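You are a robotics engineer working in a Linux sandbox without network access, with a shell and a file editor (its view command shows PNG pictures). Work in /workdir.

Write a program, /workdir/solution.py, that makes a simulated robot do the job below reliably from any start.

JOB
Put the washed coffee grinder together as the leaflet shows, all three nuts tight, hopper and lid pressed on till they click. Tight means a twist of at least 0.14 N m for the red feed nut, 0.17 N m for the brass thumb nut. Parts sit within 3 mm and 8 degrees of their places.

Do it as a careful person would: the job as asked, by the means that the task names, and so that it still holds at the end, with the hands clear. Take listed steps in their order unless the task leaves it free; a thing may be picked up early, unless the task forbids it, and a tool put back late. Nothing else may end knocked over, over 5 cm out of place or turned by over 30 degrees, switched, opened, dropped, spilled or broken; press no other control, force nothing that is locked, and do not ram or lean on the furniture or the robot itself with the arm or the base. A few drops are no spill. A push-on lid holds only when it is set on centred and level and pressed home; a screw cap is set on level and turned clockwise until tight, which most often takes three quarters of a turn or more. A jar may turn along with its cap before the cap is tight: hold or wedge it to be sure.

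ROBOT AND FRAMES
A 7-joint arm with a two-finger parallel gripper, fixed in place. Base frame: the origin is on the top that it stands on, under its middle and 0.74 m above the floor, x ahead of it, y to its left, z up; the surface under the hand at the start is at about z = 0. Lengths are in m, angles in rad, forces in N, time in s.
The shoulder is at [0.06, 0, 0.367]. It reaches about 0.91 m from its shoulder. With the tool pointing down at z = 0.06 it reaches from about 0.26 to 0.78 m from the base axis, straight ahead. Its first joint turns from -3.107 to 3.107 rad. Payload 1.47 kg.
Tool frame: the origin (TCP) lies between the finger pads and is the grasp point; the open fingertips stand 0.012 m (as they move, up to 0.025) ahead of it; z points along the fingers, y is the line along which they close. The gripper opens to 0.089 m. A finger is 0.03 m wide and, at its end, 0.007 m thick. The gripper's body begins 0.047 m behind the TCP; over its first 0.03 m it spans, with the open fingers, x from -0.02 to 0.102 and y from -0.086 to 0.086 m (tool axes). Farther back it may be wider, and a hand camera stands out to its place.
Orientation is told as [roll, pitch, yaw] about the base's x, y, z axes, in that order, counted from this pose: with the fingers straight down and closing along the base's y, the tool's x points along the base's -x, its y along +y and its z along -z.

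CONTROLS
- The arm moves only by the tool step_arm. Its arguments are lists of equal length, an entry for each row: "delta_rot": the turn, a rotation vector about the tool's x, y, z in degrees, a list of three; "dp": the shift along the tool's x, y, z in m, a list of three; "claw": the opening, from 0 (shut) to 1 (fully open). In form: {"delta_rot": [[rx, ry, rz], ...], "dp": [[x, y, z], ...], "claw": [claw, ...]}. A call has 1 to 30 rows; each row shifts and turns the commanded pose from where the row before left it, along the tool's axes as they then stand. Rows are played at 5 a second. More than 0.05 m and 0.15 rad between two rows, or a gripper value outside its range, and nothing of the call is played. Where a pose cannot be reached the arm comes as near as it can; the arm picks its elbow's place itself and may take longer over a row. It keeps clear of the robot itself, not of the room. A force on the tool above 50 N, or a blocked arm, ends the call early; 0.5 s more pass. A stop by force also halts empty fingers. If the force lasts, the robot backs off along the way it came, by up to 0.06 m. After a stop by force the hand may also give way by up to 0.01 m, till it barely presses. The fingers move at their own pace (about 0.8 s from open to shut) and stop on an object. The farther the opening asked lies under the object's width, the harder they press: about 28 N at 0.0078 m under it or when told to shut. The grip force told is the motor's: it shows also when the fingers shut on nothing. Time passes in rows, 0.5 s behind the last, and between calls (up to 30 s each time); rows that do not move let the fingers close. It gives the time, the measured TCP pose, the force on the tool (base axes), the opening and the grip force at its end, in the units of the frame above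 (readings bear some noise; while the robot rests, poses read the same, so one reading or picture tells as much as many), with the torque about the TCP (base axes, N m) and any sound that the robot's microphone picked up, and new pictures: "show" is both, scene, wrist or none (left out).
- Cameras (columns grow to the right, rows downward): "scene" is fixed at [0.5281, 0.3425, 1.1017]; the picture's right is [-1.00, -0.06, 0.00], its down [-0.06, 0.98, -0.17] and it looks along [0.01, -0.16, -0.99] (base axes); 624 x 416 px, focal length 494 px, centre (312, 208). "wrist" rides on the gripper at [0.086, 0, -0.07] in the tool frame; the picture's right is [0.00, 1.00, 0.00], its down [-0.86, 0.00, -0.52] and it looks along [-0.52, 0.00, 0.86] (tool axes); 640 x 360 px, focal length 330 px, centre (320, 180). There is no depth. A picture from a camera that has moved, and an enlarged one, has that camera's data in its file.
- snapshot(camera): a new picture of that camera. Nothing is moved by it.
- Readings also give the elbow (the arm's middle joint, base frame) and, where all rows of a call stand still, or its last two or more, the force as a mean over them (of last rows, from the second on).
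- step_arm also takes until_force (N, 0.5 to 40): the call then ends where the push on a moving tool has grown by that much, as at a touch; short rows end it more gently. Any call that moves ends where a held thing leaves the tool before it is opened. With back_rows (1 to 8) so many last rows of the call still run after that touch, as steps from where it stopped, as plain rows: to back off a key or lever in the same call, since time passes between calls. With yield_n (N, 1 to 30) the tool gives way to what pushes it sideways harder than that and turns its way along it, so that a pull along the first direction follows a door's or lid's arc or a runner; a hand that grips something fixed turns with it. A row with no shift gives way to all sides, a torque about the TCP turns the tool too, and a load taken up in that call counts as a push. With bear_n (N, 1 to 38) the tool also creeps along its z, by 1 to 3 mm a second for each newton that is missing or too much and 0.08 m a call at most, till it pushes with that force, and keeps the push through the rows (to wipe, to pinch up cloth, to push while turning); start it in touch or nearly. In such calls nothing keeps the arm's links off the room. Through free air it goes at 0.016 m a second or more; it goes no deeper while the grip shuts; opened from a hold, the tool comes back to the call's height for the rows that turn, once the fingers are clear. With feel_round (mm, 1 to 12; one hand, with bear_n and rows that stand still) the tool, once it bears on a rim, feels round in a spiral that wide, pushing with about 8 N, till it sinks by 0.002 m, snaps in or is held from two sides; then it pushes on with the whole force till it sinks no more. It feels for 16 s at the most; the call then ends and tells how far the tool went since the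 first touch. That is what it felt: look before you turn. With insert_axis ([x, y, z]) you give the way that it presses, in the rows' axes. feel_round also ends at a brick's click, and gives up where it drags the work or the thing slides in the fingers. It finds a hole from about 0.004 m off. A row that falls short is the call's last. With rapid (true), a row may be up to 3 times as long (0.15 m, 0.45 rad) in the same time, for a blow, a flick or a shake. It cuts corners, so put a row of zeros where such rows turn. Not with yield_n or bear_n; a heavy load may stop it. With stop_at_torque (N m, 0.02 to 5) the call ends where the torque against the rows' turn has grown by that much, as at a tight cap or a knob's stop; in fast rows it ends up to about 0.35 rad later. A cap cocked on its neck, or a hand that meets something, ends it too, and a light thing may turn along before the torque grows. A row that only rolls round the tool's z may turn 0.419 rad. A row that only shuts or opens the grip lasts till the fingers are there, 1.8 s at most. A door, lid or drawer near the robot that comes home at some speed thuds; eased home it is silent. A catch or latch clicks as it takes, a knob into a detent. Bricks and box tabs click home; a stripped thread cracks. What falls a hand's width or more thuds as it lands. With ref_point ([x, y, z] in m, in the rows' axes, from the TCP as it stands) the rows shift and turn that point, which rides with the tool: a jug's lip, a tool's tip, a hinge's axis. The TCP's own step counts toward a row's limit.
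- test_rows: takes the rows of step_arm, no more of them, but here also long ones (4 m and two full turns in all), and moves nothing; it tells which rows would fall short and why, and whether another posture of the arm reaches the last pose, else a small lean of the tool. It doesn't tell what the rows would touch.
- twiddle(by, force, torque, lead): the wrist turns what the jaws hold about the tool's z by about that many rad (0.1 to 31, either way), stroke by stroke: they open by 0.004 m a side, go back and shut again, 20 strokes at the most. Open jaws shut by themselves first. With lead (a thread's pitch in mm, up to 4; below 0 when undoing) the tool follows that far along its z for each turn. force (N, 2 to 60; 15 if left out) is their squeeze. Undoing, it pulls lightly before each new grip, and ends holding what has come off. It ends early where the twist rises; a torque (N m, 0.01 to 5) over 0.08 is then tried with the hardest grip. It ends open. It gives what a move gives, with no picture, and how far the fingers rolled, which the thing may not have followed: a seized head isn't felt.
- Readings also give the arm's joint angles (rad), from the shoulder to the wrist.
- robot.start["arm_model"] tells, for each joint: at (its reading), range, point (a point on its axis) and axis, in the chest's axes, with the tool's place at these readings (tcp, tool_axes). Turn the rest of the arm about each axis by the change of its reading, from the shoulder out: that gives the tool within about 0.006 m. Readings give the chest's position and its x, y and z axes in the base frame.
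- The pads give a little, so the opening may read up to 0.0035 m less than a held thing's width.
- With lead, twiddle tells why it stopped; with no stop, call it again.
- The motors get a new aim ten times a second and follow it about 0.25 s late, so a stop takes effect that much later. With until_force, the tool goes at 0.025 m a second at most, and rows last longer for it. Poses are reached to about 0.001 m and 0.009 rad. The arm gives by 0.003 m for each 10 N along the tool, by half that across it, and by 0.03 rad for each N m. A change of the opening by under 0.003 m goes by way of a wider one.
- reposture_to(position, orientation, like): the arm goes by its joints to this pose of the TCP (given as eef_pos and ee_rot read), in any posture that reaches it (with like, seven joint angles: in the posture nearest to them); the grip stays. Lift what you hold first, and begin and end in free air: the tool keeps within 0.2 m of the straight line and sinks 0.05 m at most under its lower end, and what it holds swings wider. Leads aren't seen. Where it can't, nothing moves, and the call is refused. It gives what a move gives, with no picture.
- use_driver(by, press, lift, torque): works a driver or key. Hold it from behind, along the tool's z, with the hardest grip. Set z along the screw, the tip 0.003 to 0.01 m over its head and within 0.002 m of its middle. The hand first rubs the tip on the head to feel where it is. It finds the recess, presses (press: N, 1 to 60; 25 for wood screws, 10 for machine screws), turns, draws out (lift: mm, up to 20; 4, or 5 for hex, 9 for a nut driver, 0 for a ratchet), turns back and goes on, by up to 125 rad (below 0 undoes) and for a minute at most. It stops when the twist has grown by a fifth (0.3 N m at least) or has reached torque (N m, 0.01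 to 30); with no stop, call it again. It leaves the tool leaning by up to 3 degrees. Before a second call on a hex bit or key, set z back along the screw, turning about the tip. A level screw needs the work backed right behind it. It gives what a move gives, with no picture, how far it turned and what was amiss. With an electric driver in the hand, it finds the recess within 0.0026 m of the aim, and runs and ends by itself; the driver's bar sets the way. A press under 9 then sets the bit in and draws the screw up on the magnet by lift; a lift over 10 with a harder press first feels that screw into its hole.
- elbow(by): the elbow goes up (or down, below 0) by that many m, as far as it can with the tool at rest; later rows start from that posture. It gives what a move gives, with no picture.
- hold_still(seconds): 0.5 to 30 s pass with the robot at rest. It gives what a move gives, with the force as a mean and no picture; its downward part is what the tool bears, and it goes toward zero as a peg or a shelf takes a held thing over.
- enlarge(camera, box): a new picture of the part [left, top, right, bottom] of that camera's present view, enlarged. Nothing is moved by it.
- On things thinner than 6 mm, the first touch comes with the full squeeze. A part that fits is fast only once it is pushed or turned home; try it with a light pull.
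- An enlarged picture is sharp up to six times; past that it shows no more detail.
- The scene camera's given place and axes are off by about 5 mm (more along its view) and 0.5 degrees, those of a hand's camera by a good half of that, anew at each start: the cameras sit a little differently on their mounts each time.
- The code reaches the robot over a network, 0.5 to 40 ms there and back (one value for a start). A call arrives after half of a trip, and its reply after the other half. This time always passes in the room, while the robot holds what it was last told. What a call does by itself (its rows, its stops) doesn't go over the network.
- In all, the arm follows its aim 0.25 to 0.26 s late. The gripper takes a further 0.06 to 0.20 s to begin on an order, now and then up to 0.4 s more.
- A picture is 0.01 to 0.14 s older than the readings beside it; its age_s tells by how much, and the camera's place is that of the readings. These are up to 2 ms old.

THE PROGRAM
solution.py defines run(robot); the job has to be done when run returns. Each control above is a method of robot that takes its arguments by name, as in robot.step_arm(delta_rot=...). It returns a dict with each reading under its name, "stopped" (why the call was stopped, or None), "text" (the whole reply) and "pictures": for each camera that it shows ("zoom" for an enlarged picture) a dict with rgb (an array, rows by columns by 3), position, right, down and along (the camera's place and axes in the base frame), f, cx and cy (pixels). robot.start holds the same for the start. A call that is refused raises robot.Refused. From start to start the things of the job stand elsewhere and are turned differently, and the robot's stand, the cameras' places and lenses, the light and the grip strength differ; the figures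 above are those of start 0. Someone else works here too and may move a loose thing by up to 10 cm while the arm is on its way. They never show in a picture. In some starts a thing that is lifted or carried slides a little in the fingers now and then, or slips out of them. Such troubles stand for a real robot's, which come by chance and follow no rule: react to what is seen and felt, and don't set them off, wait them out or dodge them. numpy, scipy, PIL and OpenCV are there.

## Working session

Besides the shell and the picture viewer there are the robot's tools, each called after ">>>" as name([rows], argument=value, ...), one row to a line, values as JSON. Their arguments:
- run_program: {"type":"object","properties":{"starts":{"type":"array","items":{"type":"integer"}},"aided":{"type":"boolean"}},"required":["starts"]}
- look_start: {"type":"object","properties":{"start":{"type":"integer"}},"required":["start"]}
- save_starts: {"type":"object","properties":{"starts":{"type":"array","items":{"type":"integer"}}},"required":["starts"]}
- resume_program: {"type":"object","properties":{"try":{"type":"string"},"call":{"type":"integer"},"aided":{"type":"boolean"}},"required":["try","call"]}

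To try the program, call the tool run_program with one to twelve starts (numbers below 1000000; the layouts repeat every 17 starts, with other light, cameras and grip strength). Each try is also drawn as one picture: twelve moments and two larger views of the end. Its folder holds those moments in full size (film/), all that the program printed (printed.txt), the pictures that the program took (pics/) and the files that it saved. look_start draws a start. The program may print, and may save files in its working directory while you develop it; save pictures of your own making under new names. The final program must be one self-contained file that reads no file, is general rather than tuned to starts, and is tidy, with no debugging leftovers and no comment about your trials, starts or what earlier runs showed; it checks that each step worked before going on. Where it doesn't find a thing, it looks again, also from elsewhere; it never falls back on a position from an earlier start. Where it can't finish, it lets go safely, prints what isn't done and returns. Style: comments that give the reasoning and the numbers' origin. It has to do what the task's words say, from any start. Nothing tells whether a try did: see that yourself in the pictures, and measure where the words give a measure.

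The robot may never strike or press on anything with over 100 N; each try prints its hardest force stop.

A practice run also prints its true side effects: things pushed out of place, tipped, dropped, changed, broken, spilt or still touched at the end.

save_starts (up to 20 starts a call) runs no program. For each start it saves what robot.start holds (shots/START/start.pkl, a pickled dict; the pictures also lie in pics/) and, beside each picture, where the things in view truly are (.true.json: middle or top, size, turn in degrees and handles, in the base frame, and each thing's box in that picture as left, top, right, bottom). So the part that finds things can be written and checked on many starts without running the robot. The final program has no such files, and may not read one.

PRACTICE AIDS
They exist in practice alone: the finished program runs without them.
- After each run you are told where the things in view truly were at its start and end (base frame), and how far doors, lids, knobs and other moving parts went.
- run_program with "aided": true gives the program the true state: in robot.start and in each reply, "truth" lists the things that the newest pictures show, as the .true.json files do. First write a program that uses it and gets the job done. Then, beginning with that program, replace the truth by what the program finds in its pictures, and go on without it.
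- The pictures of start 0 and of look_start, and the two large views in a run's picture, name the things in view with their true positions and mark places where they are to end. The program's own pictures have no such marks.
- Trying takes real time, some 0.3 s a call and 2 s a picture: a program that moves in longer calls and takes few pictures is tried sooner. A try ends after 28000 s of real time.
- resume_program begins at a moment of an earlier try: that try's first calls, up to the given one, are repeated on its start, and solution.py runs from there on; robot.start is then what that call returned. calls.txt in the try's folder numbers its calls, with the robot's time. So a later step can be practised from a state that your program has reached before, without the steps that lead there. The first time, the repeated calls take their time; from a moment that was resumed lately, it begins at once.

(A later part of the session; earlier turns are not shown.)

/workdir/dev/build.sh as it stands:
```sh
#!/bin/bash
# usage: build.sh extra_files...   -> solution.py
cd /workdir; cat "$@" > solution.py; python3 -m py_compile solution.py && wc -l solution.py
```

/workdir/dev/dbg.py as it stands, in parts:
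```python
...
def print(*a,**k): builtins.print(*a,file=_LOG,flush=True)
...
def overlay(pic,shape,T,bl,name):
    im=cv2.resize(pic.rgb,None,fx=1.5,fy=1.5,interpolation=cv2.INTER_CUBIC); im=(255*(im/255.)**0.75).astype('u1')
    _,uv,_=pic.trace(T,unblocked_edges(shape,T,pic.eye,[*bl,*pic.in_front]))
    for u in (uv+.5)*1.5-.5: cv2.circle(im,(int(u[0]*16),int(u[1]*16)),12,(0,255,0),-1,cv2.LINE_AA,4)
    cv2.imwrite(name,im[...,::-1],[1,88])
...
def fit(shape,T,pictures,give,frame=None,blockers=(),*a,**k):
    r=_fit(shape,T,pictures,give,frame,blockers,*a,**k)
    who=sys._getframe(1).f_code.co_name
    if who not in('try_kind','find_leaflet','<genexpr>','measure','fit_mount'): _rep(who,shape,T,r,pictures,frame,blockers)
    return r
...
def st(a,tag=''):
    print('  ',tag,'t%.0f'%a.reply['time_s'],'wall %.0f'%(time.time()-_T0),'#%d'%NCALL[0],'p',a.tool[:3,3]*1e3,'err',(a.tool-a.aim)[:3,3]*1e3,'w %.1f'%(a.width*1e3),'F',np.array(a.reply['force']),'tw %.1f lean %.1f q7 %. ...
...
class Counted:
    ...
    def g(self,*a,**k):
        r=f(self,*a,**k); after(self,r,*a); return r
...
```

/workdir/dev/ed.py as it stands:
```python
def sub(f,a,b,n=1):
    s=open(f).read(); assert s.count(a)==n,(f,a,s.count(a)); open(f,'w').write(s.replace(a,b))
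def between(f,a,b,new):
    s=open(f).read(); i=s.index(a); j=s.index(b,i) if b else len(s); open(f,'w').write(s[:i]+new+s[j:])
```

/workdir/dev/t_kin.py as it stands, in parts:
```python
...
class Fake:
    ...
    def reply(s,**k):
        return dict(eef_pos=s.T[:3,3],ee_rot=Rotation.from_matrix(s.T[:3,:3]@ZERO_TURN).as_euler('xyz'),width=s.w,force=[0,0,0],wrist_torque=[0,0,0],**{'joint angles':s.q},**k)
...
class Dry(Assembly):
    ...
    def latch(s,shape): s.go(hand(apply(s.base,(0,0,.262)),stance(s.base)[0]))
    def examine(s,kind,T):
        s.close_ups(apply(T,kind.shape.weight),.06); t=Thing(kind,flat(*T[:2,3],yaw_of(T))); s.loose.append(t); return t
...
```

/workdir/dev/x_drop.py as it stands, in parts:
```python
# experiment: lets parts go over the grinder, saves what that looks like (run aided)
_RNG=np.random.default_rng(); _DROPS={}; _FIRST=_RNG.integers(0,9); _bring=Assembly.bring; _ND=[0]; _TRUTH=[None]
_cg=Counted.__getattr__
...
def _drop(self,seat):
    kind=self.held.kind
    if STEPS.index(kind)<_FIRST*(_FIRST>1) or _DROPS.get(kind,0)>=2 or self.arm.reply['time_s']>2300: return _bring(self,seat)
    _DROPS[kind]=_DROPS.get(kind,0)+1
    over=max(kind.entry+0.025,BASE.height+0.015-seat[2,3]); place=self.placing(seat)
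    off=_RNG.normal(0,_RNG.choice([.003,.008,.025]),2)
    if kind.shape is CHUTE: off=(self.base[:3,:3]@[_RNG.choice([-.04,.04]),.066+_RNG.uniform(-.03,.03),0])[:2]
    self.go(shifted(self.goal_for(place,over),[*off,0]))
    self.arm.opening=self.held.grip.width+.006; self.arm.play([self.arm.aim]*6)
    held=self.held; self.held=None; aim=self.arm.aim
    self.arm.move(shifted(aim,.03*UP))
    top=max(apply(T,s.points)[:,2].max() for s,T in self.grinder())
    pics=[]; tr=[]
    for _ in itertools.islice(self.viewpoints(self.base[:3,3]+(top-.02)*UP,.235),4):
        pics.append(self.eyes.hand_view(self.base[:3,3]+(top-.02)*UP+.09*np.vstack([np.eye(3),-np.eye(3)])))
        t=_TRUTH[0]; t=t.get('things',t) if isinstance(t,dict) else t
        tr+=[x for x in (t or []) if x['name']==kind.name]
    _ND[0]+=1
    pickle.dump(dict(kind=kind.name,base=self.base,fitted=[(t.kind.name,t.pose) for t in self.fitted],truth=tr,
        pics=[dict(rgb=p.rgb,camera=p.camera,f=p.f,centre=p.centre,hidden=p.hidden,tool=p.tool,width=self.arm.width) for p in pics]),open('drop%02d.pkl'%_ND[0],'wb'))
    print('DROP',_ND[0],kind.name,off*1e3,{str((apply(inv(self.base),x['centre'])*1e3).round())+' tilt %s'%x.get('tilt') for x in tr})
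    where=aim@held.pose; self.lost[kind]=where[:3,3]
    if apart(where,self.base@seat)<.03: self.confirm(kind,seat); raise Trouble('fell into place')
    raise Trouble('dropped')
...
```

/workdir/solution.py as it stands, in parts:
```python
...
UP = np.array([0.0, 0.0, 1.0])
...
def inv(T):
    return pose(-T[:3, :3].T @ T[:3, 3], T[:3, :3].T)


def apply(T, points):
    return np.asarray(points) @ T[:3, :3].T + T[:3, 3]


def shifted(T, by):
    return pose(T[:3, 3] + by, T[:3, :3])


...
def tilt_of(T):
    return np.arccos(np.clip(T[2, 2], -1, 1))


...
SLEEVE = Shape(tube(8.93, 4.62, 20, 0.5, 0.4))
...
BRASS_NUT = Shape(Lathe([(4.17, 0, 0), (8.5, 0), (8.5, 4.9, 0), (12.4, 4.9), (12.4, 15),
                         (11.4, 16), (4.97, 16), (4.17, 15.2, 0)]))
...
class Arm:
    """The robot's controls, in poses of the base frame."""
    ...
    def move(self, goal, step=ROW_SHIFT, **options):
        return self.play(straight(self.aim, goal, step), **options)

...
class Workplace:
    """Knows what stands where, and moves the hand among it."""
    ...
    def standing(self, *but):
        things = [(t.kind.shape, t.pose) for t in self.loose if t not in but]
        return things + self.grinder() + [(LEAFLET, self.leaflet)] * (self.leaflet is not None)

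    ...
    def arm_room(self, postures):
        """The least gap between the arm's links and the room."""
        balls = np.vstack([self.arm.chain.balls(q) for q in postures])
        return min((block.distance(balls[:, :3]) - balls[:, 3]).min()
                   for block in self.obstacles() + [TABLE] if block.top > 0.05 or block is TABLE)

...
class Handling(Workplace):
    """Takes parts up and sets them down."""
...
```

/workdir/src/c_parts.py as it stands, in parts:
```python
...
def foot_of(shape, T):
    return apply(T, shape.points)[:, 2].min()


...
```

```bash
cd /workdir; export OMP_NUM_THREADS=1; cat > /tmp/e.py <<'E'
exec(open('/workdir/dev/ed.py').read())
sub('dev/dbg.py',"'<genexpr>','measure','fit_mount')","'<genexpr>','measure','fit_mount','tried')")
open('dev/dbg.py','a').write('''_cu=Workplace.close_ups; _LAST=[[]]
def _c(self,*a,**k): _LAST[0]=_cu(self,*a,**k); return _LAST[0]
Workplace.close_ups=_c
_ex=Workplace.examine
def _e(self,kind,*g):
    r=_ex(self,kind,*g); T=r.pose if r else g[0]; _N[0]+=1
    print('   examined fit%d'%_N[0],kind.name,'None' if r is None else '',len(_LAST[0]),'pics',apply(T,kind.shape.weight)*1e3,'on base',apply(inv(self.base)@T,kind.shape.weight)[:2].round(3)*1e3,'tilt %.0f foot %.1f'%(np.degrees(tilt_of(T)),foot_of(kind.shape,T)*1e3),'t%.0f'%self.arm.reply['time_s'])
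    for k,p in enumerate(_LAST[0]): overlay(p,kind.shape,T,self.standing(r),'fit%03d%s.jpg'%(_N[0],'b'*k))
    return r
Workplace.examine=_e
_pc=Handling.push_clear
def _pp(self,t):
    b=t.pose; _pc(self,t); st(self.arm,'PUSHED %s by %s'%(t.kind.name,(t.pose-b)[:2,3]*1e3))
Handling.push_clear=_pp
_sr=Workplace.safe_rows
def _s2(self,path):
    r=_sr(self,path)
    if r<2<len(path): print('   rows',r,'of',len(path),self.arm.joints,'room %.0f'%(1e3*self.arm_room([self.arm.joints])))
    return r
Workplace.safe_rows=_s2
_call=Arm.call
def _cl(a,control,**k):
    try: _call(a,control,**k)
    except Refusal as e: print('   REFUSED',control,a.joints,k.get('like'),e); raise
Arm.call=_cl
''')
sub('dev/x_drop.py','_FIRST=_RNG.integers(0,9)','_FIRST=_RNG.integers(0,11)')
sub('dev/x_drop.py','self.held=None; aim=self.arm.aim\n    self.arm.move(shifted(aim,.03*UP))','self.held=None; aim=self.arm.aim\n    self.arm.move(shifted(aim,.03*UP))')
sub('dev/x_drop.py','_DROPS.get(kind,0)>=2','_DROPS.get(kind,0)>=1+(kind.shape in(SLEEVE,BRASS_NUT))')
sub('dev/t_kin.py','def examine(s,kind,T):','def examine(s,kind,T,*o):')
E
python3 /tmp/e.py; dev/build.sh src/*.py dev/dbg.py dev/x_drop.py; python3 -m pyflakes solution.py 2>/dev/null | head; timeout 200 python3 dev/t_kin.py 2 4 10
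```

```text
2619 solution.py
4 2 q3max 0.84 psimax 0.87 q2min -1.04 room 41(throat plate) rep 49 calls 232 27s 
10 2 q3max 0.63 psimax 0.47 q2min -0.66 room 96(red feed nut) rep 23 calls 199 26s 
```

>>> run_program(starts=[0,1,3,4,6,9,11,12,13,14,15,16], aided=true)

```text
start 0: the program crashed; ended at 1066 s after 874 calls; force stops 0; side effects: none; picture: runs/038_start0/film.png
truly, at the start (base frame, m): grinder base middle [0.371, 0.076, 0.068], turned 91.0 degrees; grounds sweeper middle [0.544, 0.2, 0.01], turned 5.0 degrees; cone burr middle [0.615, 0.178, 0.009], turned -43.0 degrees; spacer sleeve middle [0.458, 0.223, 0.01], turned -65.0 degrees; spacer sleeve middle [0.366, 0.218, 0.01], turned -15.0 degrees; burr carrier middle [0.507, 0.041, 0.017], turned 107.0 degrees; ring burr middle [0.842, 0.0, 0.011], turned 112.0 degrees; throat plate middle [0.681, 0.007, 0.011], turned 109.0 degrees; orange scale ring middle [0.444, -0.115, 0.007], turned -146.0 degrees; grounds chute middle [0.409, -0.041, 0.016], turned 111.0 degrees; red feed nut middle [0.691, 0.17, 0.01], turned 111.0 degrees; brass thumb nut middle [0.219, 0.128, 0.008], turned -148.0 degrees; brass thumb nut middle [0.204, -0.045, 0.008], turned 1.0 degrees; bean hopper middle [0.203, 0.299, 0.034], turned -81.0 degrees; grinder lid middle [0.294, 0.217, 0.013], turned -6.0 degrees; leaflet middle [0.733, -0.214, 0.133], turned -176.0 degrees
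truly, at the end (base frame, m): grinder base middle [0.371, 0.076, 0.068], turned 91.0 degrees; grounds sweeper middle [0.37, 0.075, 0.08], turned -89.0 degrees; cone burr middle [0.357, 0.031, 0.079], turned 53.0 degrees; spacer sleeve middle [0.458, 0.223, 0.01], turned -65.0 degrees; spacer sleeve middle [0.366, 0.218, 0.01], turned -15.0 degrees; burr carrier middle [0.507, 0.041, 0.017], turned 107.0 degrees; ring burr middle [0.842, 0.0, 0.011], turned 112.0 degrees; throat plate middle [0.681, 0.007, 0.011], turned 109.0 degrees; orange scale ring middle [0.444, -0.115, 0.007], turned -146.0 degrees; grounds chute middle [0.436, 0.076, 0.054], turned 91.0 degrees; red feed nut middle [0.691, 0.17, 0.01], turned 111.0 degrees; brass thumb nut middle [0.219, 0.128, 0.008], turned -148.0 degrees; brass thumb nut middle [0.204, -0.045, 0.008], turned 1.0 degrees; bean hopper middle [0.203, 0.299, 0.034], turned -81.0 degrees; grinder lid middle [0.294, 0.217, 0.013], turned -6.0 degrees
Traceback (most recent call last):
  File "solution.py", line 2419, in run
    job.fit_part(*steps[0])
    ~~~~~~~~~~~~^^^^^^^^^^^
  File "solution.py", line 2390, in fit_part
    self.put_on(kind, seat)
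    ~~~~~~~~~~~^^^^^^^^^^^^
  File "solution.py", line 2477, in g
    r=f(self,*a,**k); after(self,r,*a); return r
  File "solution.py", line 2319, in put_on
    self.fetch(kind, seat)
    ~~~~~~~~~~^^^^^^^^^^^^
  File "solution.py", line 2109, in fetch
    self.look_for(kind)
    ~~~~~~~~~~~~~^^^^^^
  File "solution.py", line 1690, in look_for
    for guesses in itertools.chain(self.finds_on_table(kind), self.finds_on_grinder(kind)):
                   ~~~~~~~~~~~~~~~^^^^^^^^^^^^^^^^^^^^^^^^^^^^^^^^^^^^^^^^^^^^^^^^^^^^^^^^
  File "solution.py", line 1681, in finds_on_grinder
    found = search(kind, pictures, self.grinder(), self.base,
  File "solution.py", line 2619, in search
    r=_search(*a); print('   search',['%.2f %s t%.0f'%(w,(apply(inv(JOB[0].base)@T,a[0].shape.weight)*1e3).round(),np.degrees(tilt_of(T))) for w,T in r[:4]]); return r
  File "solution.py", line 1152, in search
    found = [tried(anywhere(), 10) for _ in range(3000)]
             ~~~~~^^^^^^^^^^^^^^^^
  File "solution.py", line 1140, in tried
    worth, T = views[0].slide(shape, T, 2 * reach)
               ~~~~~^^^
IndexError: list index out of range

start 1: the program ran to its end; ended at 1656 s after 1574 calls; force stops 0; side effects: grinder chute on the floor; picture: runs/038_start1/film.png
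truly, at the start (base frame, m): grinder base middle [0.408, -0.287, 0.068], turned -140.0 degrees; grounds sweeper middle [0.275, -0.402, 0.01], turned 87.0 degrees; cone burr middle [0.542, -0.234, 0.009], turned -140.0 degrees; spacer sleeve middle [0.498, -0.2, 0.01], turned -111.0 degrees; spacer sleeve middle [0.198, -0.226, 0.01], turned -80.0 degrees; burr carrier middle [0.568, -0.367, 0.017], turned -105.0 degrees; ring burr middle [0.683, -0.473, 0.011], turned 11.0 degrees; throat plate middle [0.524, -0.51, 0.011], turned 136.0 degrees; orange scale ring middle [0.271, -0.252, 0.007], turned 174.0 degrees; red feed nut middle [0.613, -0.264, 0.01], turned -42.0 degrees; brass thumb nut middle [0.479, -0.084, 0.008], turned 79.0 degrees; bean hopper middle [0.353, -0.182, 0.034], turned 48.0 degrees; grinder lid middle [0.394, -0.053, 0.013], turned -2.0 degrees
truly, at the end (base frame, m): grinder base middle [0.408, -0.287, 0.068], turned -140.0 degrees; grounds sweeper middle [0.275, -0.402, 0.01], turned 87.0 degrees; cone burr middle [0.542, -0.234, 0.009], turned -140.0 degrees; spacer sleeve middle [0.498, -0.2, 0.01], turned -111.0 degrees; spacer sleeve middle [0.198, -0.226, 0.01], turned -80.0 degrees; burr carrier middle [0.568, -0.367, 0.017], turned -105.0 degrees; ring burr middle [0.683, -0.473, 0.011], turned 11.0 degrees; throat plate middle [0.524, -0.51, 0.011], turned 136.0 degrees; orange scale ring middle [0.271, -0.252, 0.007], turned 174.0 degrees; grounds chute middle [0.885, -0.104, -0.721], turned -160.0 degrees; red feed nut middle [0.613, -0.264, 0.01], turned -42.0 degrees; brass thumb nut middle [0.479, -0.084, 0.008], turned 79.0 degrees; brass thumb nut middle [0.3, 0.02, 0.008], turned 147.0 degrees; bean hopper middle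 [0.353, -0.182, 0.034], turned 48.0 degrees; grinder lid middle [0.394, -0.053, 0.013], turned -2.0 degrees

start 3: the program ran to its end; ended at 2574 s after 3056 calls; force stops 0; side effects: none; picture: runs/038_start3/film.png
truly, at the start (base frame, m): grinder base middle [0.421, 0.311, 0.068], turned 60.0 degrees; grounds sweeper middle [0.642, 0.339, 0.01], turned -3.0 degrees; cone burr middle [0.522, 0.168, 0.009], turned -171.0 degrees; spacer sleeve middle [0.549, 0.275, 0.01], turned 117.0 degrees; spacer sleeve middle [0.136, 0.278, 0.01], turned -174.0 degrees; burr carrier middle [0.696, 0.173, 0.017], turned 122.0 degrees; ring burr middle [0.863, 0.14, 0.011], turned 169.0 degrees; throat plate middle [0.432, 0.121, 0.011], turned 65.0 degrees; orange scale ring middle [0.238, 0.26, 0.007], turned -3.0 degrees; grounds chute middle [0.279, 0.154, 0.016], turned 149.0 degrees; red feed nut middle [0.775, 0.334, 0.01], turned -50.0 degrees; brass thumb nut middle [0.207, 0.336, 0.008], turned -68.0 degrees; brass thumb nut middle [0.287, 0.07, 0.008], turned 159.0 degrees; bean hopper middle [-0.008, 0.329, 0.034], turned -165.0 degrees; grinder lid middle [0.096, 0.353, 0.013], turned -167.0 degrees; leaflet middle [0.671, -0.122, 0.133], turned 170.0 degrees
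truly, at the end (base frame, m): grinder base middle [0.421, 0.311, 0.068], turned 60.0 degrees; grounds sweeper middle [0.42, 0.312, 0.08], turned -30.0 degrees; cone burr middle [0.42, 0.312, 0.099], turned -120.0 degrees; spacer sleeve middle [0.369, -0.276, 0.009], turned -112.0 degrees; spacer sleeve middle [0.136, 0.278, 0.01], turned -174.0 degrees; burr carrier middle [0.696, 0.173, 0.017], turned 122.0 degrees; ring burr middle [0.863, 0.14, 0.011], turned 169.0 degrees; throat plate middle [0.432, 0.121, 0.011], turned 64.0 degrees; orange scale ring middle [0.238, 0.26, 0.007], turned -3.0 degrees; grounds chute middle [0.478, 0.278, 0.054], turned 60.0 degrees; red feed nut middle [0.42, 0.312, 0.117], turned 119.0 degrees; brass thumb nut middle [0.207, 0.336, 0.008], turned -68.0 degrees; brass thumb nut middle [0.287, 0.07, 0.008], turned 159.0 degrees; bean hopper middle [-0.008, 0.329, 0.034], turned -165.0 degrees; grinder lid middle [0.096, 0.353, 0.013], turned -167.0 degrees; leaflet middle [0.671, -0.122, 0.133], turned 170.0 degrees

start 4: the program ran to its end; ended at 2803 s after 2418 calls; force stops 0; side effects: none; picture: runs/038_start4/film.png
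truly, at the start (base frame, m): grinder base middle [0.339, -0.092, 0.068], turned 104.0 degrees; grounds sweeper middle [0.396, -0.247, 0.01], turned 108.0 degrees; cone burr middle [0.577, -0.086, 0.009], turned 33.0 degrees; spacer sleeve middle [0.365, 0.077, 0.01], turned 135.0 degrees; spacer sleeve middle [0.179, -0.041, 0.01], turned -81.0 degrees; burr carrier middle [0.57, -0.228, 0.017], turned 129.0 degrees; ring burr middle [0.469, -0.329, 0.011], turned 149.0 degrees; throat plate middle [0.638, -0.385, 0.011], turned 24.0 degrees; orange scale ring middle [0.532, 0.025, 0.007], turned 41.0 degrees; grounds chute middle [0.249, 0.198, 0.016], turned -27.0 degrees; red feed nut middle [0.662, -0.224, 0.01], turned 175.0 degrees; brass thumb nut middle [0.157, 0.286, 0.008], turned -55.0 degrees; brass thumb nut middle [0.332, 0.197, 0.008], turned -137.0 degrees; bean hopper middle [0.417, 0.152, 0.034], turned -173.0 degrees; grinder lid middle [0.292, 0.134, 0.013], turned 80.0 degrees; leaflet middle [0.383, -0.501, 0.133], turned 132.0 degrees
truly, at the end (base frame, m): grinder base middle [0.339, -0.092, 0.068], turned 104.0 degrees; spacer sleeve middle [0.323, -0.034, 0.08], turned 103.0 degrees; spacer sleeve middle [0.352, -0.151, 0.08], turned -142.0 degrees; burr carrier middle [0.337, -0.092, 0.099], turned 104.0 degrees; ring burr middle [0.337, -0.092, 0.105], turned 105.0 degrees; throat plate middle [0.338, -0.092, 0.127], turned 104.0 degrees; orange scale ring middle [0.343, -0.099, 0.139], turned 26.0 degrees; grounds chute middle [0.402, -0.077, 0.054], turned 104.0 degrees; red feed nut middle [0.337, -0.093, 0.117], turned 159.0 degrees; brass thumb nut middle [0.323, -0.034, 0.13], turned 176.0 degrees; brass thumb nut middle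 [0.352, -0.151, 0.13], turned 21.0 degrees; bean hopper middle [0.417, 0.152, 0.034], turned -173.0 degrees; grinder lid middle [0.292, 0.134, 0.013], turned 80.0 degrees

start 6: the program ran to its end; ended at 2239 s after 1956 calls; force stops 0; side effects: grinder chute on the floor; picture: runs/038_start6/film.png
truly, at the start (base frame, m): grinder base middle [0.147, -0.396, 0.068], turned 88.0 degrees; grounds sweeper middle [0.343, -0.48, 0.01], turned 78.0 degrees; cone burr middle [0.067, -0.519, 0.009], turned 143.0 degrees; spacer sleeve middle [0.242, -0.487, 0.01], turned 36.0 degrees; burr carrier middle [0.243, -0.743, 0.017], turned 99.0 degrees; ring burr middle [0.284, -0.603, 0.011], turned 66.0 degrees; throat plate middle [0.142, -0.76, 0.011], turned -105.0 degrees; orange scale ring middle [0.025, -0.367, 0.007], turned -158.0 degrees; grounds chute middle [0.35, -0.357, 0.016], turned -107.0 degrees; red feed nut middle [0.343, -0.746, 0.01], turned 14.0 degrees; brass thumb nut middle [0.373, -0.248, 0.008], turned -124.0 degrees; brass thumb nut middle [0.258, 0.052, 0.008], turned 159.0 degrees; bean hopper middle [0.33, -0.031, 0.034], turned 42.0 degrees; grinder lid middle [0.18, -0.228, 0.013], turned -51.0 degrees
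truly, at the end (base frame, m): grinder base middle [0.147, -0.396, 0.068], turned 88.0 degrees; grounds sweeper middle [0.343, -0.48, 0.01], turned 78.0 degrees; cone burr middle [0.067, -0.519, 0.009], turned 143.0 degrees; spacer sleeve middle [0.107, -0.222, 0.01], turned 171.0 degrees; spacer sleeve middle [0.242, -0.487, 0.01], turned 36.0 degrees; burr carrier middle [0.243, -0.743, 0.017], turned 99.0 degrees; ring burr middle [0.284, -0.603, 0.011], turned 66.0 degrees; throat plate middle [0.142, -0.76, 0.011], turned -105.0 degrees; orange scale ring middle [0.025, -0.367, 0.007], turned -158.0 degrees; grounds chute middle [0.52, -1.151, -0.724], turned -121.0 degrees; red feed nut middle [0.343, -0.746, 0.01], turned 14.0 degrees; brass thumb nut middle [0.373, -0.248, 0.008], turned -124.0 degrees; brass thumb nut middle [0.258, 0.052, 0.008], turned 159.0 degrees; bean hopper middle [0.33, -0.031, 0.034], turned 42.0 degrees; grinder lid middle [0.18, -0.228, 0.013], turned -51.0 degrees

start 9: the program ran to its end; ended at 2383 s after 1941 calls; force stops 0; side effects: grinder nut1 on the floor; picture: runs/038_start9/film.png
truly, at the start (base frame, m): grinder base middle [0.361, -0.127, 0.068], turned -71.0 degrees; grounds sweeper middle [0.743, -0.179, 0.01], turned -76.0 degrees; cone burr middle [0.601, -0.38, 0.009], turned 44.0 degrees; spacer sleeve middle [0.574, -0.024, 0.01], turned 91.0 degrees; spacer sleeve middle [0.311, 0.237, 0.01], turned 179.0 degrees; burr carrier middle [0.56, -0.111, 0.017], turned -55.0 degrees; ring burr middle [0.76, -0.33, 0.011], turned -5.0 degrees; throat plate middle [0.491, -0.258, 0.011], turned -122.0 degrees; orange scale ring middle [0.233, 0.11, 0.007], turned 116.0 degrees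; grounds chute middle [0.279, 0.197, 0.016], turned -133.0 degrees; red feed nut middle [0.711, -0.094, 0.01], turned 13.0 degrees; brass thumb nut middle [0.302, 0.31, 0.008], turned 63.0 degrees; brass thumb nut middle [0.408, 0.187, 0.008], turned -72.0 degrees; bean hopper middle [0.452, 0.003, 0.034], turned -127.0 degrees; grinder lid middle [0.372, 0.089, 0.013], turned 110.0 degrees
truly, at the end (base frame, m): grinder base middle [0.361, -0.127, 0.068], turned -71.0 degrees; cone burr middle [0.362, -0.127, 0.099], turned -71.0 degrees; spacer sleeve middle [0.381, -0.183, 0.08], turned 108.0 degrees; burr carrier middle [0.363, -0.126, 0.099], turned -71.0 degrees; ring burr middle [0.362, -0.126, 0.105], turned -71.0 degrees; throat plate middle [0.363, -0.126, 0.127], turned -71.0 degrees; orange scale ring middle [0.233, 0.11, 0.007], turned 116.0 degrees; grounds chute middle [0.299, -0.148, 0.054], turned -71.0 degrees; red feed nut middle [0.362, -0.126, 0.117], turned -12.0 degrees; brass thumb nut middle [0.302, 0.31, 0.008], turned 63.0 degrees; bean hopper middle [0.452, 0.003, 0.034], turned -127.0 degrees; grinder lid middle [0.372, 0.089, 0.013], turned 110.0 degrees

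start 11: the program ran to its end; ended at 3232 s after 2320 calls; force stops 0; side effects: grinder dial on the floor; picture: runs/038_start11/film.png
truly, at the start (base frame, m): grinder base middle [0.431, -0.307, 0.068], turned 151.0 degrees; grounds sweeper middle [0.813, -0.355, 0.01], turned 101.0 degrees; cone burr middle [0.487, -0.178, 0.009], turned -141.0 degrees; spacer sleeve middle [0.431, 0.035, 0.01], turned 21.0 degrees; spacer sleeve middle [0.36, -0.165, 0.01], turned -71.0 degrees; burr carrier middle [0.697, -0.463, 0.017], turned 102.0 degrees; ring burr middle [0.725, -0.271, 0.011], turned -67.0 degrees; throat plate middle [0.597, -0.209, 0.011], turned 56.0 degrees; orange scale ring middle [0.263, -0.193, 0.007], turned 5.0 degrees; grounds chute middle [0.182, -0.084, 0.016], turned 84.0 degrees; red feed nut middle [0.524, -0.437, 0.01], turned -160.0 degrees; brass thumb nut middle [0.439, -0.053, 0.008], turned 111.0 degrees; brass thumb nut middle [0.311, 0.15, 0.008], turned -24.0 degrees; bean hopper middle [0.363, -0.029, 0.034], turned 29.0 degrees; grinder lid middle [0.326, 0.056, 0.013], turned 28.0 degrees
truly, at the end (base frame, m): grinder base middle [0.431, -0.307, 0.068], turned 151.0 degrees; cone burr middle [0.43, -0.309, 0.099], turned -119.0 degrees; burr carrier middle [0.43, -0.309, 0.099], turned 151.0 degrees; ring burr middle [0.43, -0.308, 0.105], turned -29.0 degrees; throat plate middle [0.43, -0.309, 0.127], turned -29.0 degrees; orange scale ring middle [0.659, -0.06, -0.733], turned 13.0 degrees; grounds chute middle [0.463, -0.25, 0.054], turned 151.0 degrees; red feed nut middle [0.43, -0.309, 0.117], turned -177.0 degrees; brass thumb nut middle [0.483, -0.338, 0.13], turned 123.0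 degrees; brass thumb nut middle [0.378, -0.279, 0.13], turned -105.0 degrees; bean hopper middle [0.363, -0.029, 0.034], turned 29.0 degrees; grinder lid middle [0.326, 0.056, 0.013], turned 28.0 degrees

start 12: the program ran to its end; ended at 2168 s after 1308 calls; force stops 0; side effects: none; picture: runs/038_start12/film.png
truly, at the start (base frame, m): grinder base middle [0.375, -0.121, 0.068], turned -48.0 degrees; grounds sweeper middle [0.268, -0.224, 0.01], turned 68.0 degrees; cone burr middle [0.666, -0.356, 0.009], turned -37.0 degrees; spacer sleeve middle [0.439, -0.01, 0.01], turned 106.0 degrees; spacer sleeve middle [0.413, 0.035, 0.01], turned 153.0 degrees; burr carrier middle [0.593, -0.178, 0.017], turned -10.0 degrees; ring burr middle [0.716, -0.255, 0.011], turned -166.0 degrees; throat plate middle [0.521, -0.311, 0.011], turned 117.0 degrees; orange scale ring middle [0.171, -0.078, 0.007], turned -157.0 degrees; grounds chute middle [0.363, 0.101, 0.016], turned -15.0 degrees; red feed nut middle [0.5, -0.115, 0.01], turned -63.0 degrees; brass thumb nut middle [0.312, 0.132, 0.008], turned 47.0 degrees; brass thumb nut middle [0.285, -0.038, 0.008], turned -45.0 degrees; bean hopper middle [0.313, 0.034, 0.034], turned 167.0 degrees; grinder lid middle [0.169, 0.167, 0.013], turned 157.0 degrees
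truly, at the end (base frame, m): grinder base middle [0.375, -0.121, 0.068], turned -47.0 degrees; spacer sleeve middle [0.336, -0.075, 0.08], turned 59.0 degrees; burr carrier middle [0.377, -0.12, 0.099], turned -47.0 degrees; ring burr middle [0.377, -0.119, 0.105], turned 132.0 degrees; throat plate middle [0.377, -0.12, 0.127], turned 133.0 degrees; orange scale ring middle [0.377, -0.12, 0.129], turned -107.0 degrees; grounds chute middle [0.327, -0.165, 0.054], turned -47.0 degrees; brass thumb nut middle [0.417, -0.164, 0.13], turned -52.0 degrees; brass thumb nut middle [0.336, -0.075, 0.13], turned -138.0 degrees; bean hopper middle [0.377, -0.12, 0.162], turned 147.0 degrees; grinder lid middle [0.377, -0.12, 0.202], turned -164.0 degrees

start 13: the program did not end by itself; ended at 783 s after 753 calls; force stops 0; side effects: grinder cone on the floor; picture: runs/038_start13/film.png
truly, at the start (base frame, m): grinder base middle [0.45, -0.169, 0.068], turned -28.0 degrees; grounds sweeper middle [0.443, -0.34, 0.01], turned 26.0 degrees; cone burr middle [0.592, -0.102, 0.009], turned 132.0 degrees; spacer sleeve middle [0.338, -0.081, 0.01], turned 13.0 degrees; spacer sleeve middle [0.317, 0.126, 0.01], turned -177.0 degrees; burr carrier middle [0.682, -0.325, 0.017], turned -18.0 degrees; ring burr middle [0.734, -0.482, 0.011], turned 140.0 degrees; throat plate middle [0.568, -0.452, 0.011], turned -23.0 degrees; orange scale ring middle [0.328, 0.02, 0.007], turned 144.0 degrees; grounds chute middle [0.328, -0.343, 0.016], turned -163.0 degrees; red feed nut middle [0.834, -0.297, 0.01], turned -96.0 degrees; brass thumb nut middle [0.209, -0.271, 0.008], turned -69.0 degrees; brass thumb nut middle [0.546, -0.078, 0.008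], turned -177.0 degrees; bean hopper middle [0.208, 0.123, 0.034], turned -148.0 degrees; grinder lid middle [0.45, 0.028, 0.013], turned -40.0 degrees
truly, at the end (base frame, m): grinder base middle [0.45, -0.169, 0.068], turned -28.0 degrees; grounds sweeper middle [0.451, -0.168, 0.08], turned 57.0 degrees; spacer sleeve middle [0.338, -0.081, 0.01], turned 13.0 degrees; spacer sleeve middle [0.317, 0.126, 0.01], turned -177.0 degrees; burr carrier middle [0.682, -0.325, 0.017], turned -18.0 degrees; ring burr middle [0.734, -0.482, 0.011], turned 140.0 degrees; throat plate middle [0.568, -0.452, 0.011], turned -23.0 degrees; orange scale ring middle [0.328, 0.02, 0.007], turned 144.0 degrees; grounds chute middle [0.419, -0.226, 0.054], turned -28.0 degrees; red feed nut middle [0.834, -0.297, 0.01], turned -96.0 degrees; brass thumb nut middle [0.209, -0.271, 0.008], turned -69.0 degrees; brass thumb nut middle [0.546, -0.078, 0.008], turned -177.0 degrees; bean hopper middle [0.208, 0.123, 0.034], turned -148.0 degrees; grinder lid middle [0.45, 0.028, 0.013], turned -40.0 degrees; leaflet middle [0.469, -0.637, 0.133], turned 141.0 degrees

start 14: the program ran to its end; ended at 2746 s after 2053 calls; force stops 0; side effects: grinder nut1 on the floor; picture: runs/038_start14/film.png
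truly, at the start (base frame, m): grinder base middle [0.396, -0.308, 0.068], turned 33.0 degrees; grounds sweeper middle [0.602, -0.5, 0.01], turned 14.0 degrees; cone burr middle [0.532, -0.128, 0.009], turned -39.0 degrees; spacer sleeve middle [0.577, -0.115, 0.01], turned -137.0 degrees; spacer sleeve middle [0.469, 0.002, 0.01], turned 174.0 degrees; burr carrier middle [0.657, -0.34, 0.017], turned -175.0 degrees; ring burr middle [0.451, -0.445, 0.011], turned -52.0 degrees; throat plate middle [0.566, -0.203, 0.011], turned 44.0 degrees; orange scale ring middle [0.321, -0.129, 0.007], turned 134.0 degrees; grounds chute middle [0.258, -0.231, 0.016], turned 30.0 degrees; red feed nut middle [0.754, -0.4, 0.01], turned 78.0 degrees; brass thumb nut middle [0.337, -0.022, 0.008], turned 77.0 degrees; brass thumb nut middle [0.418, -0.071, 0.008], turned 50.0 degrees; bean hopper middle [0.19, 0.127, 0.034], turned -7.0 degrees; grinder lid middle [0.264, 0.075, 0.013], turned -130.0 degrees
truly, at the end (base frame, m): grinder base middle [0.396, -0.308, 0.068], turned 33.0 degrees; spacer sleeve middle [0.445, -0.273, 0.08], turned 148.0 degrees; burr carrier middle [0.395, -0.307, 0.099], turned -147.0 degrees; ring burr middle [0.394, -0.307, 0.105], turned -146.0 degrees; throat plate middle [0.395, -0.307, 0.127], turned -146.0 degrees; orange scale ring middle [0.321, -0.129, 0.007], turned 134.0 degrees; grounds chute middle [0.432, -0.362, 0.054], turned 33.0 degrees; red feed nut middle [0.395, -0.307, 0.117], turned 64.0 degrees; brass thumb nut middle [0.109, -0.41, 0.008], turned 171.0 degrees; bean hopper middle [0.19, 0.127, 0.034], turned -7.0 degrees; grinder lid middle [0.264, 0.075, 0.013], turned -130.0 degrees

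start 15: the program ran to its end; ended at 2590 s after 2430 calls; force stops 0; side effects: grinder cone on the floor; picture: runs/038_start15/film.png
truly, at the start (base frame, m): grinder base middle [0.452, -0.236, 0.068], turned 33.0 degrees; grounds sweeper middle [0.361, -0.036, 0.01], turned -34.0 degrees; cone burr middle [0.663, -0.444, 0.009], turned 66.0 degrees; spacer sleeve middle [0.26, -0.292, 0.01], turned -167.0 degrees; spacer sleeve middle [0.471, -0.089, 0.01], turned 166.0 degrees; burr carrier middle [0.644, -0.265, 0.017], turned 23.0 degrees; ring burr middle [0.629, -0.521, 0.011], turned 164.0 degrees; throat plate middle [0.55, -0.43, 0.011], turned 54.0 degrees; orange scale ring middle [0.32, -0.141, 0.007], turned 7.0 degrees; grounds chute middle [0.429, 0.014, 0.016], turned -49.0 degrees; red feed nut middle [0.556, -0.15, 0.01], turned 158.0 degrees; brass thumb nut middle [0.263, -0.051, 0.008], turned -32.0 degrees; brass thumb nut middle [0.334, 0.111, 0.008], turned -8.0 degrees; bean hopper middle [0.5, -0.009, 0.034], turned -39.0 degrees; grinder lid middle [0.212, 0.004, 0.013], turned -173.0 degrees
truly, at the end (base frame, m): grinder base middle [0.451, -0.236, 0.068], turned 32.0 degrees; grounds sweeper middle [0.45, -0.234, 0.08], turned -57.0 degrees; spacer sleeve middle [0.26, -0.292, 0.01], turned -167.0 degrees; spacer sleeve middle [0.471, -0.089, 0.01], turned 166.0 degrees; burr carrier middle [0.644, -0.265, 0.017], turned 23.0 degrees; ring burr middle [0.629, -0.521, 0.011], turned 164.0 degrees; throat plate middle [0.55, -0.43, 0.011], turned 54.0 degrees; orange scale ring middle [0.32, -0.141, 0.007], turned 7.0 degrees; grounds chute middle [0.486, -0.291, 0.054], turned 32.0 degrees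; red feed nut middle [0.627, -0.153, 0.01], turned 109.0 degrees; brass thumb nut middle [0.263, -0.051, 0.008], turned -32.0 degrees; brass thumb nut middle [0.334, 0.111, 0.008], turned -8.0 degrees; bean hopper middle [0.5, -0.009, 0.034], turned -39.0 degrees; grinder lid middle [0.212, 0.004, 0.013], turned -173.0 degrees

start 16: the program ran to its end; ended at 2061 s after 1313 calls; force stops 0; side effects: none; picture: runs/038_start16/film.png
truly, at the start (base frame, m): grinder base middle [0.501, 0.122, 0.068], turned -177.0 degrees; grounds sweeper middle [0.618, 0.303, 0.01], turned 11.0 degrees; cone burr middle [0.594, 0.233, 0.009], turned 106.0 degrees; spacer sleeve middle [0.756, 0.265, 0.01], turned 77.0 degrees; spacer sleeve middle [0.613, 0.053, 0.01], turned -118.0 degrees; burr carrier middle [0.716, 0.183, 0.017], turned -168.0 degrees; ring burr middle [0.859, 0.185, 0.011], turned -126.0 degrees; throat plate middle [0.749, 0.081, 0.011], turned -167.0 degrees; orange scale ring middle [0.457, -0.039, 0.007], turned 175.0 degrees; grounds chute middle [0.342, 0.19, 0.016], turned 79.0 degrees; red feed nut middle [0.622, -0.048, 0.01], turned 153.0 degrees; brass thumb nut middle [0.408, 0.227, 0.008], turned 151.0 degrees; brass thumb nut middle [0.387, 0.312, 0.008], turned 44.0 degrees; bean hopper middle [0.34, 0.116, 0.034], turned -157.0 degrees; grinder lid middle [0.198, 0.091, 0.013], turned -173.0 degrees
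truly, at the end (base frame, m): grinder base middle [0.501, 0.122, 0.068], turned -177.0 degrees; burr carrier middle [0.502, 0.12, 0.099], turned -177.0 degrees; ring burr middle [0.501, 0.12, 0.105], turned -177.0 degrees; throat plate middle [0.502, 0.12, 0.127], turned -177.0 degrees; orange scale ring middle [0.501, 0.12, 0.129], turned 160.0 degrees; grounds chute middle [0.498, 0.187, 0.054], turned -177.0 degrees; brass thumb nut middle [0.561, 0.124, 0.13], turned 28.0 degrees; brass thumb nut middle [0.441, 0.117, 0.13], turned -19.0 degrees; bean hopper middle [0.502, 0.12, 0.162], turned -26.0 degrees; grinder lid middle [0.502, 0.12, 0.202], turned -176.0 degrees
```

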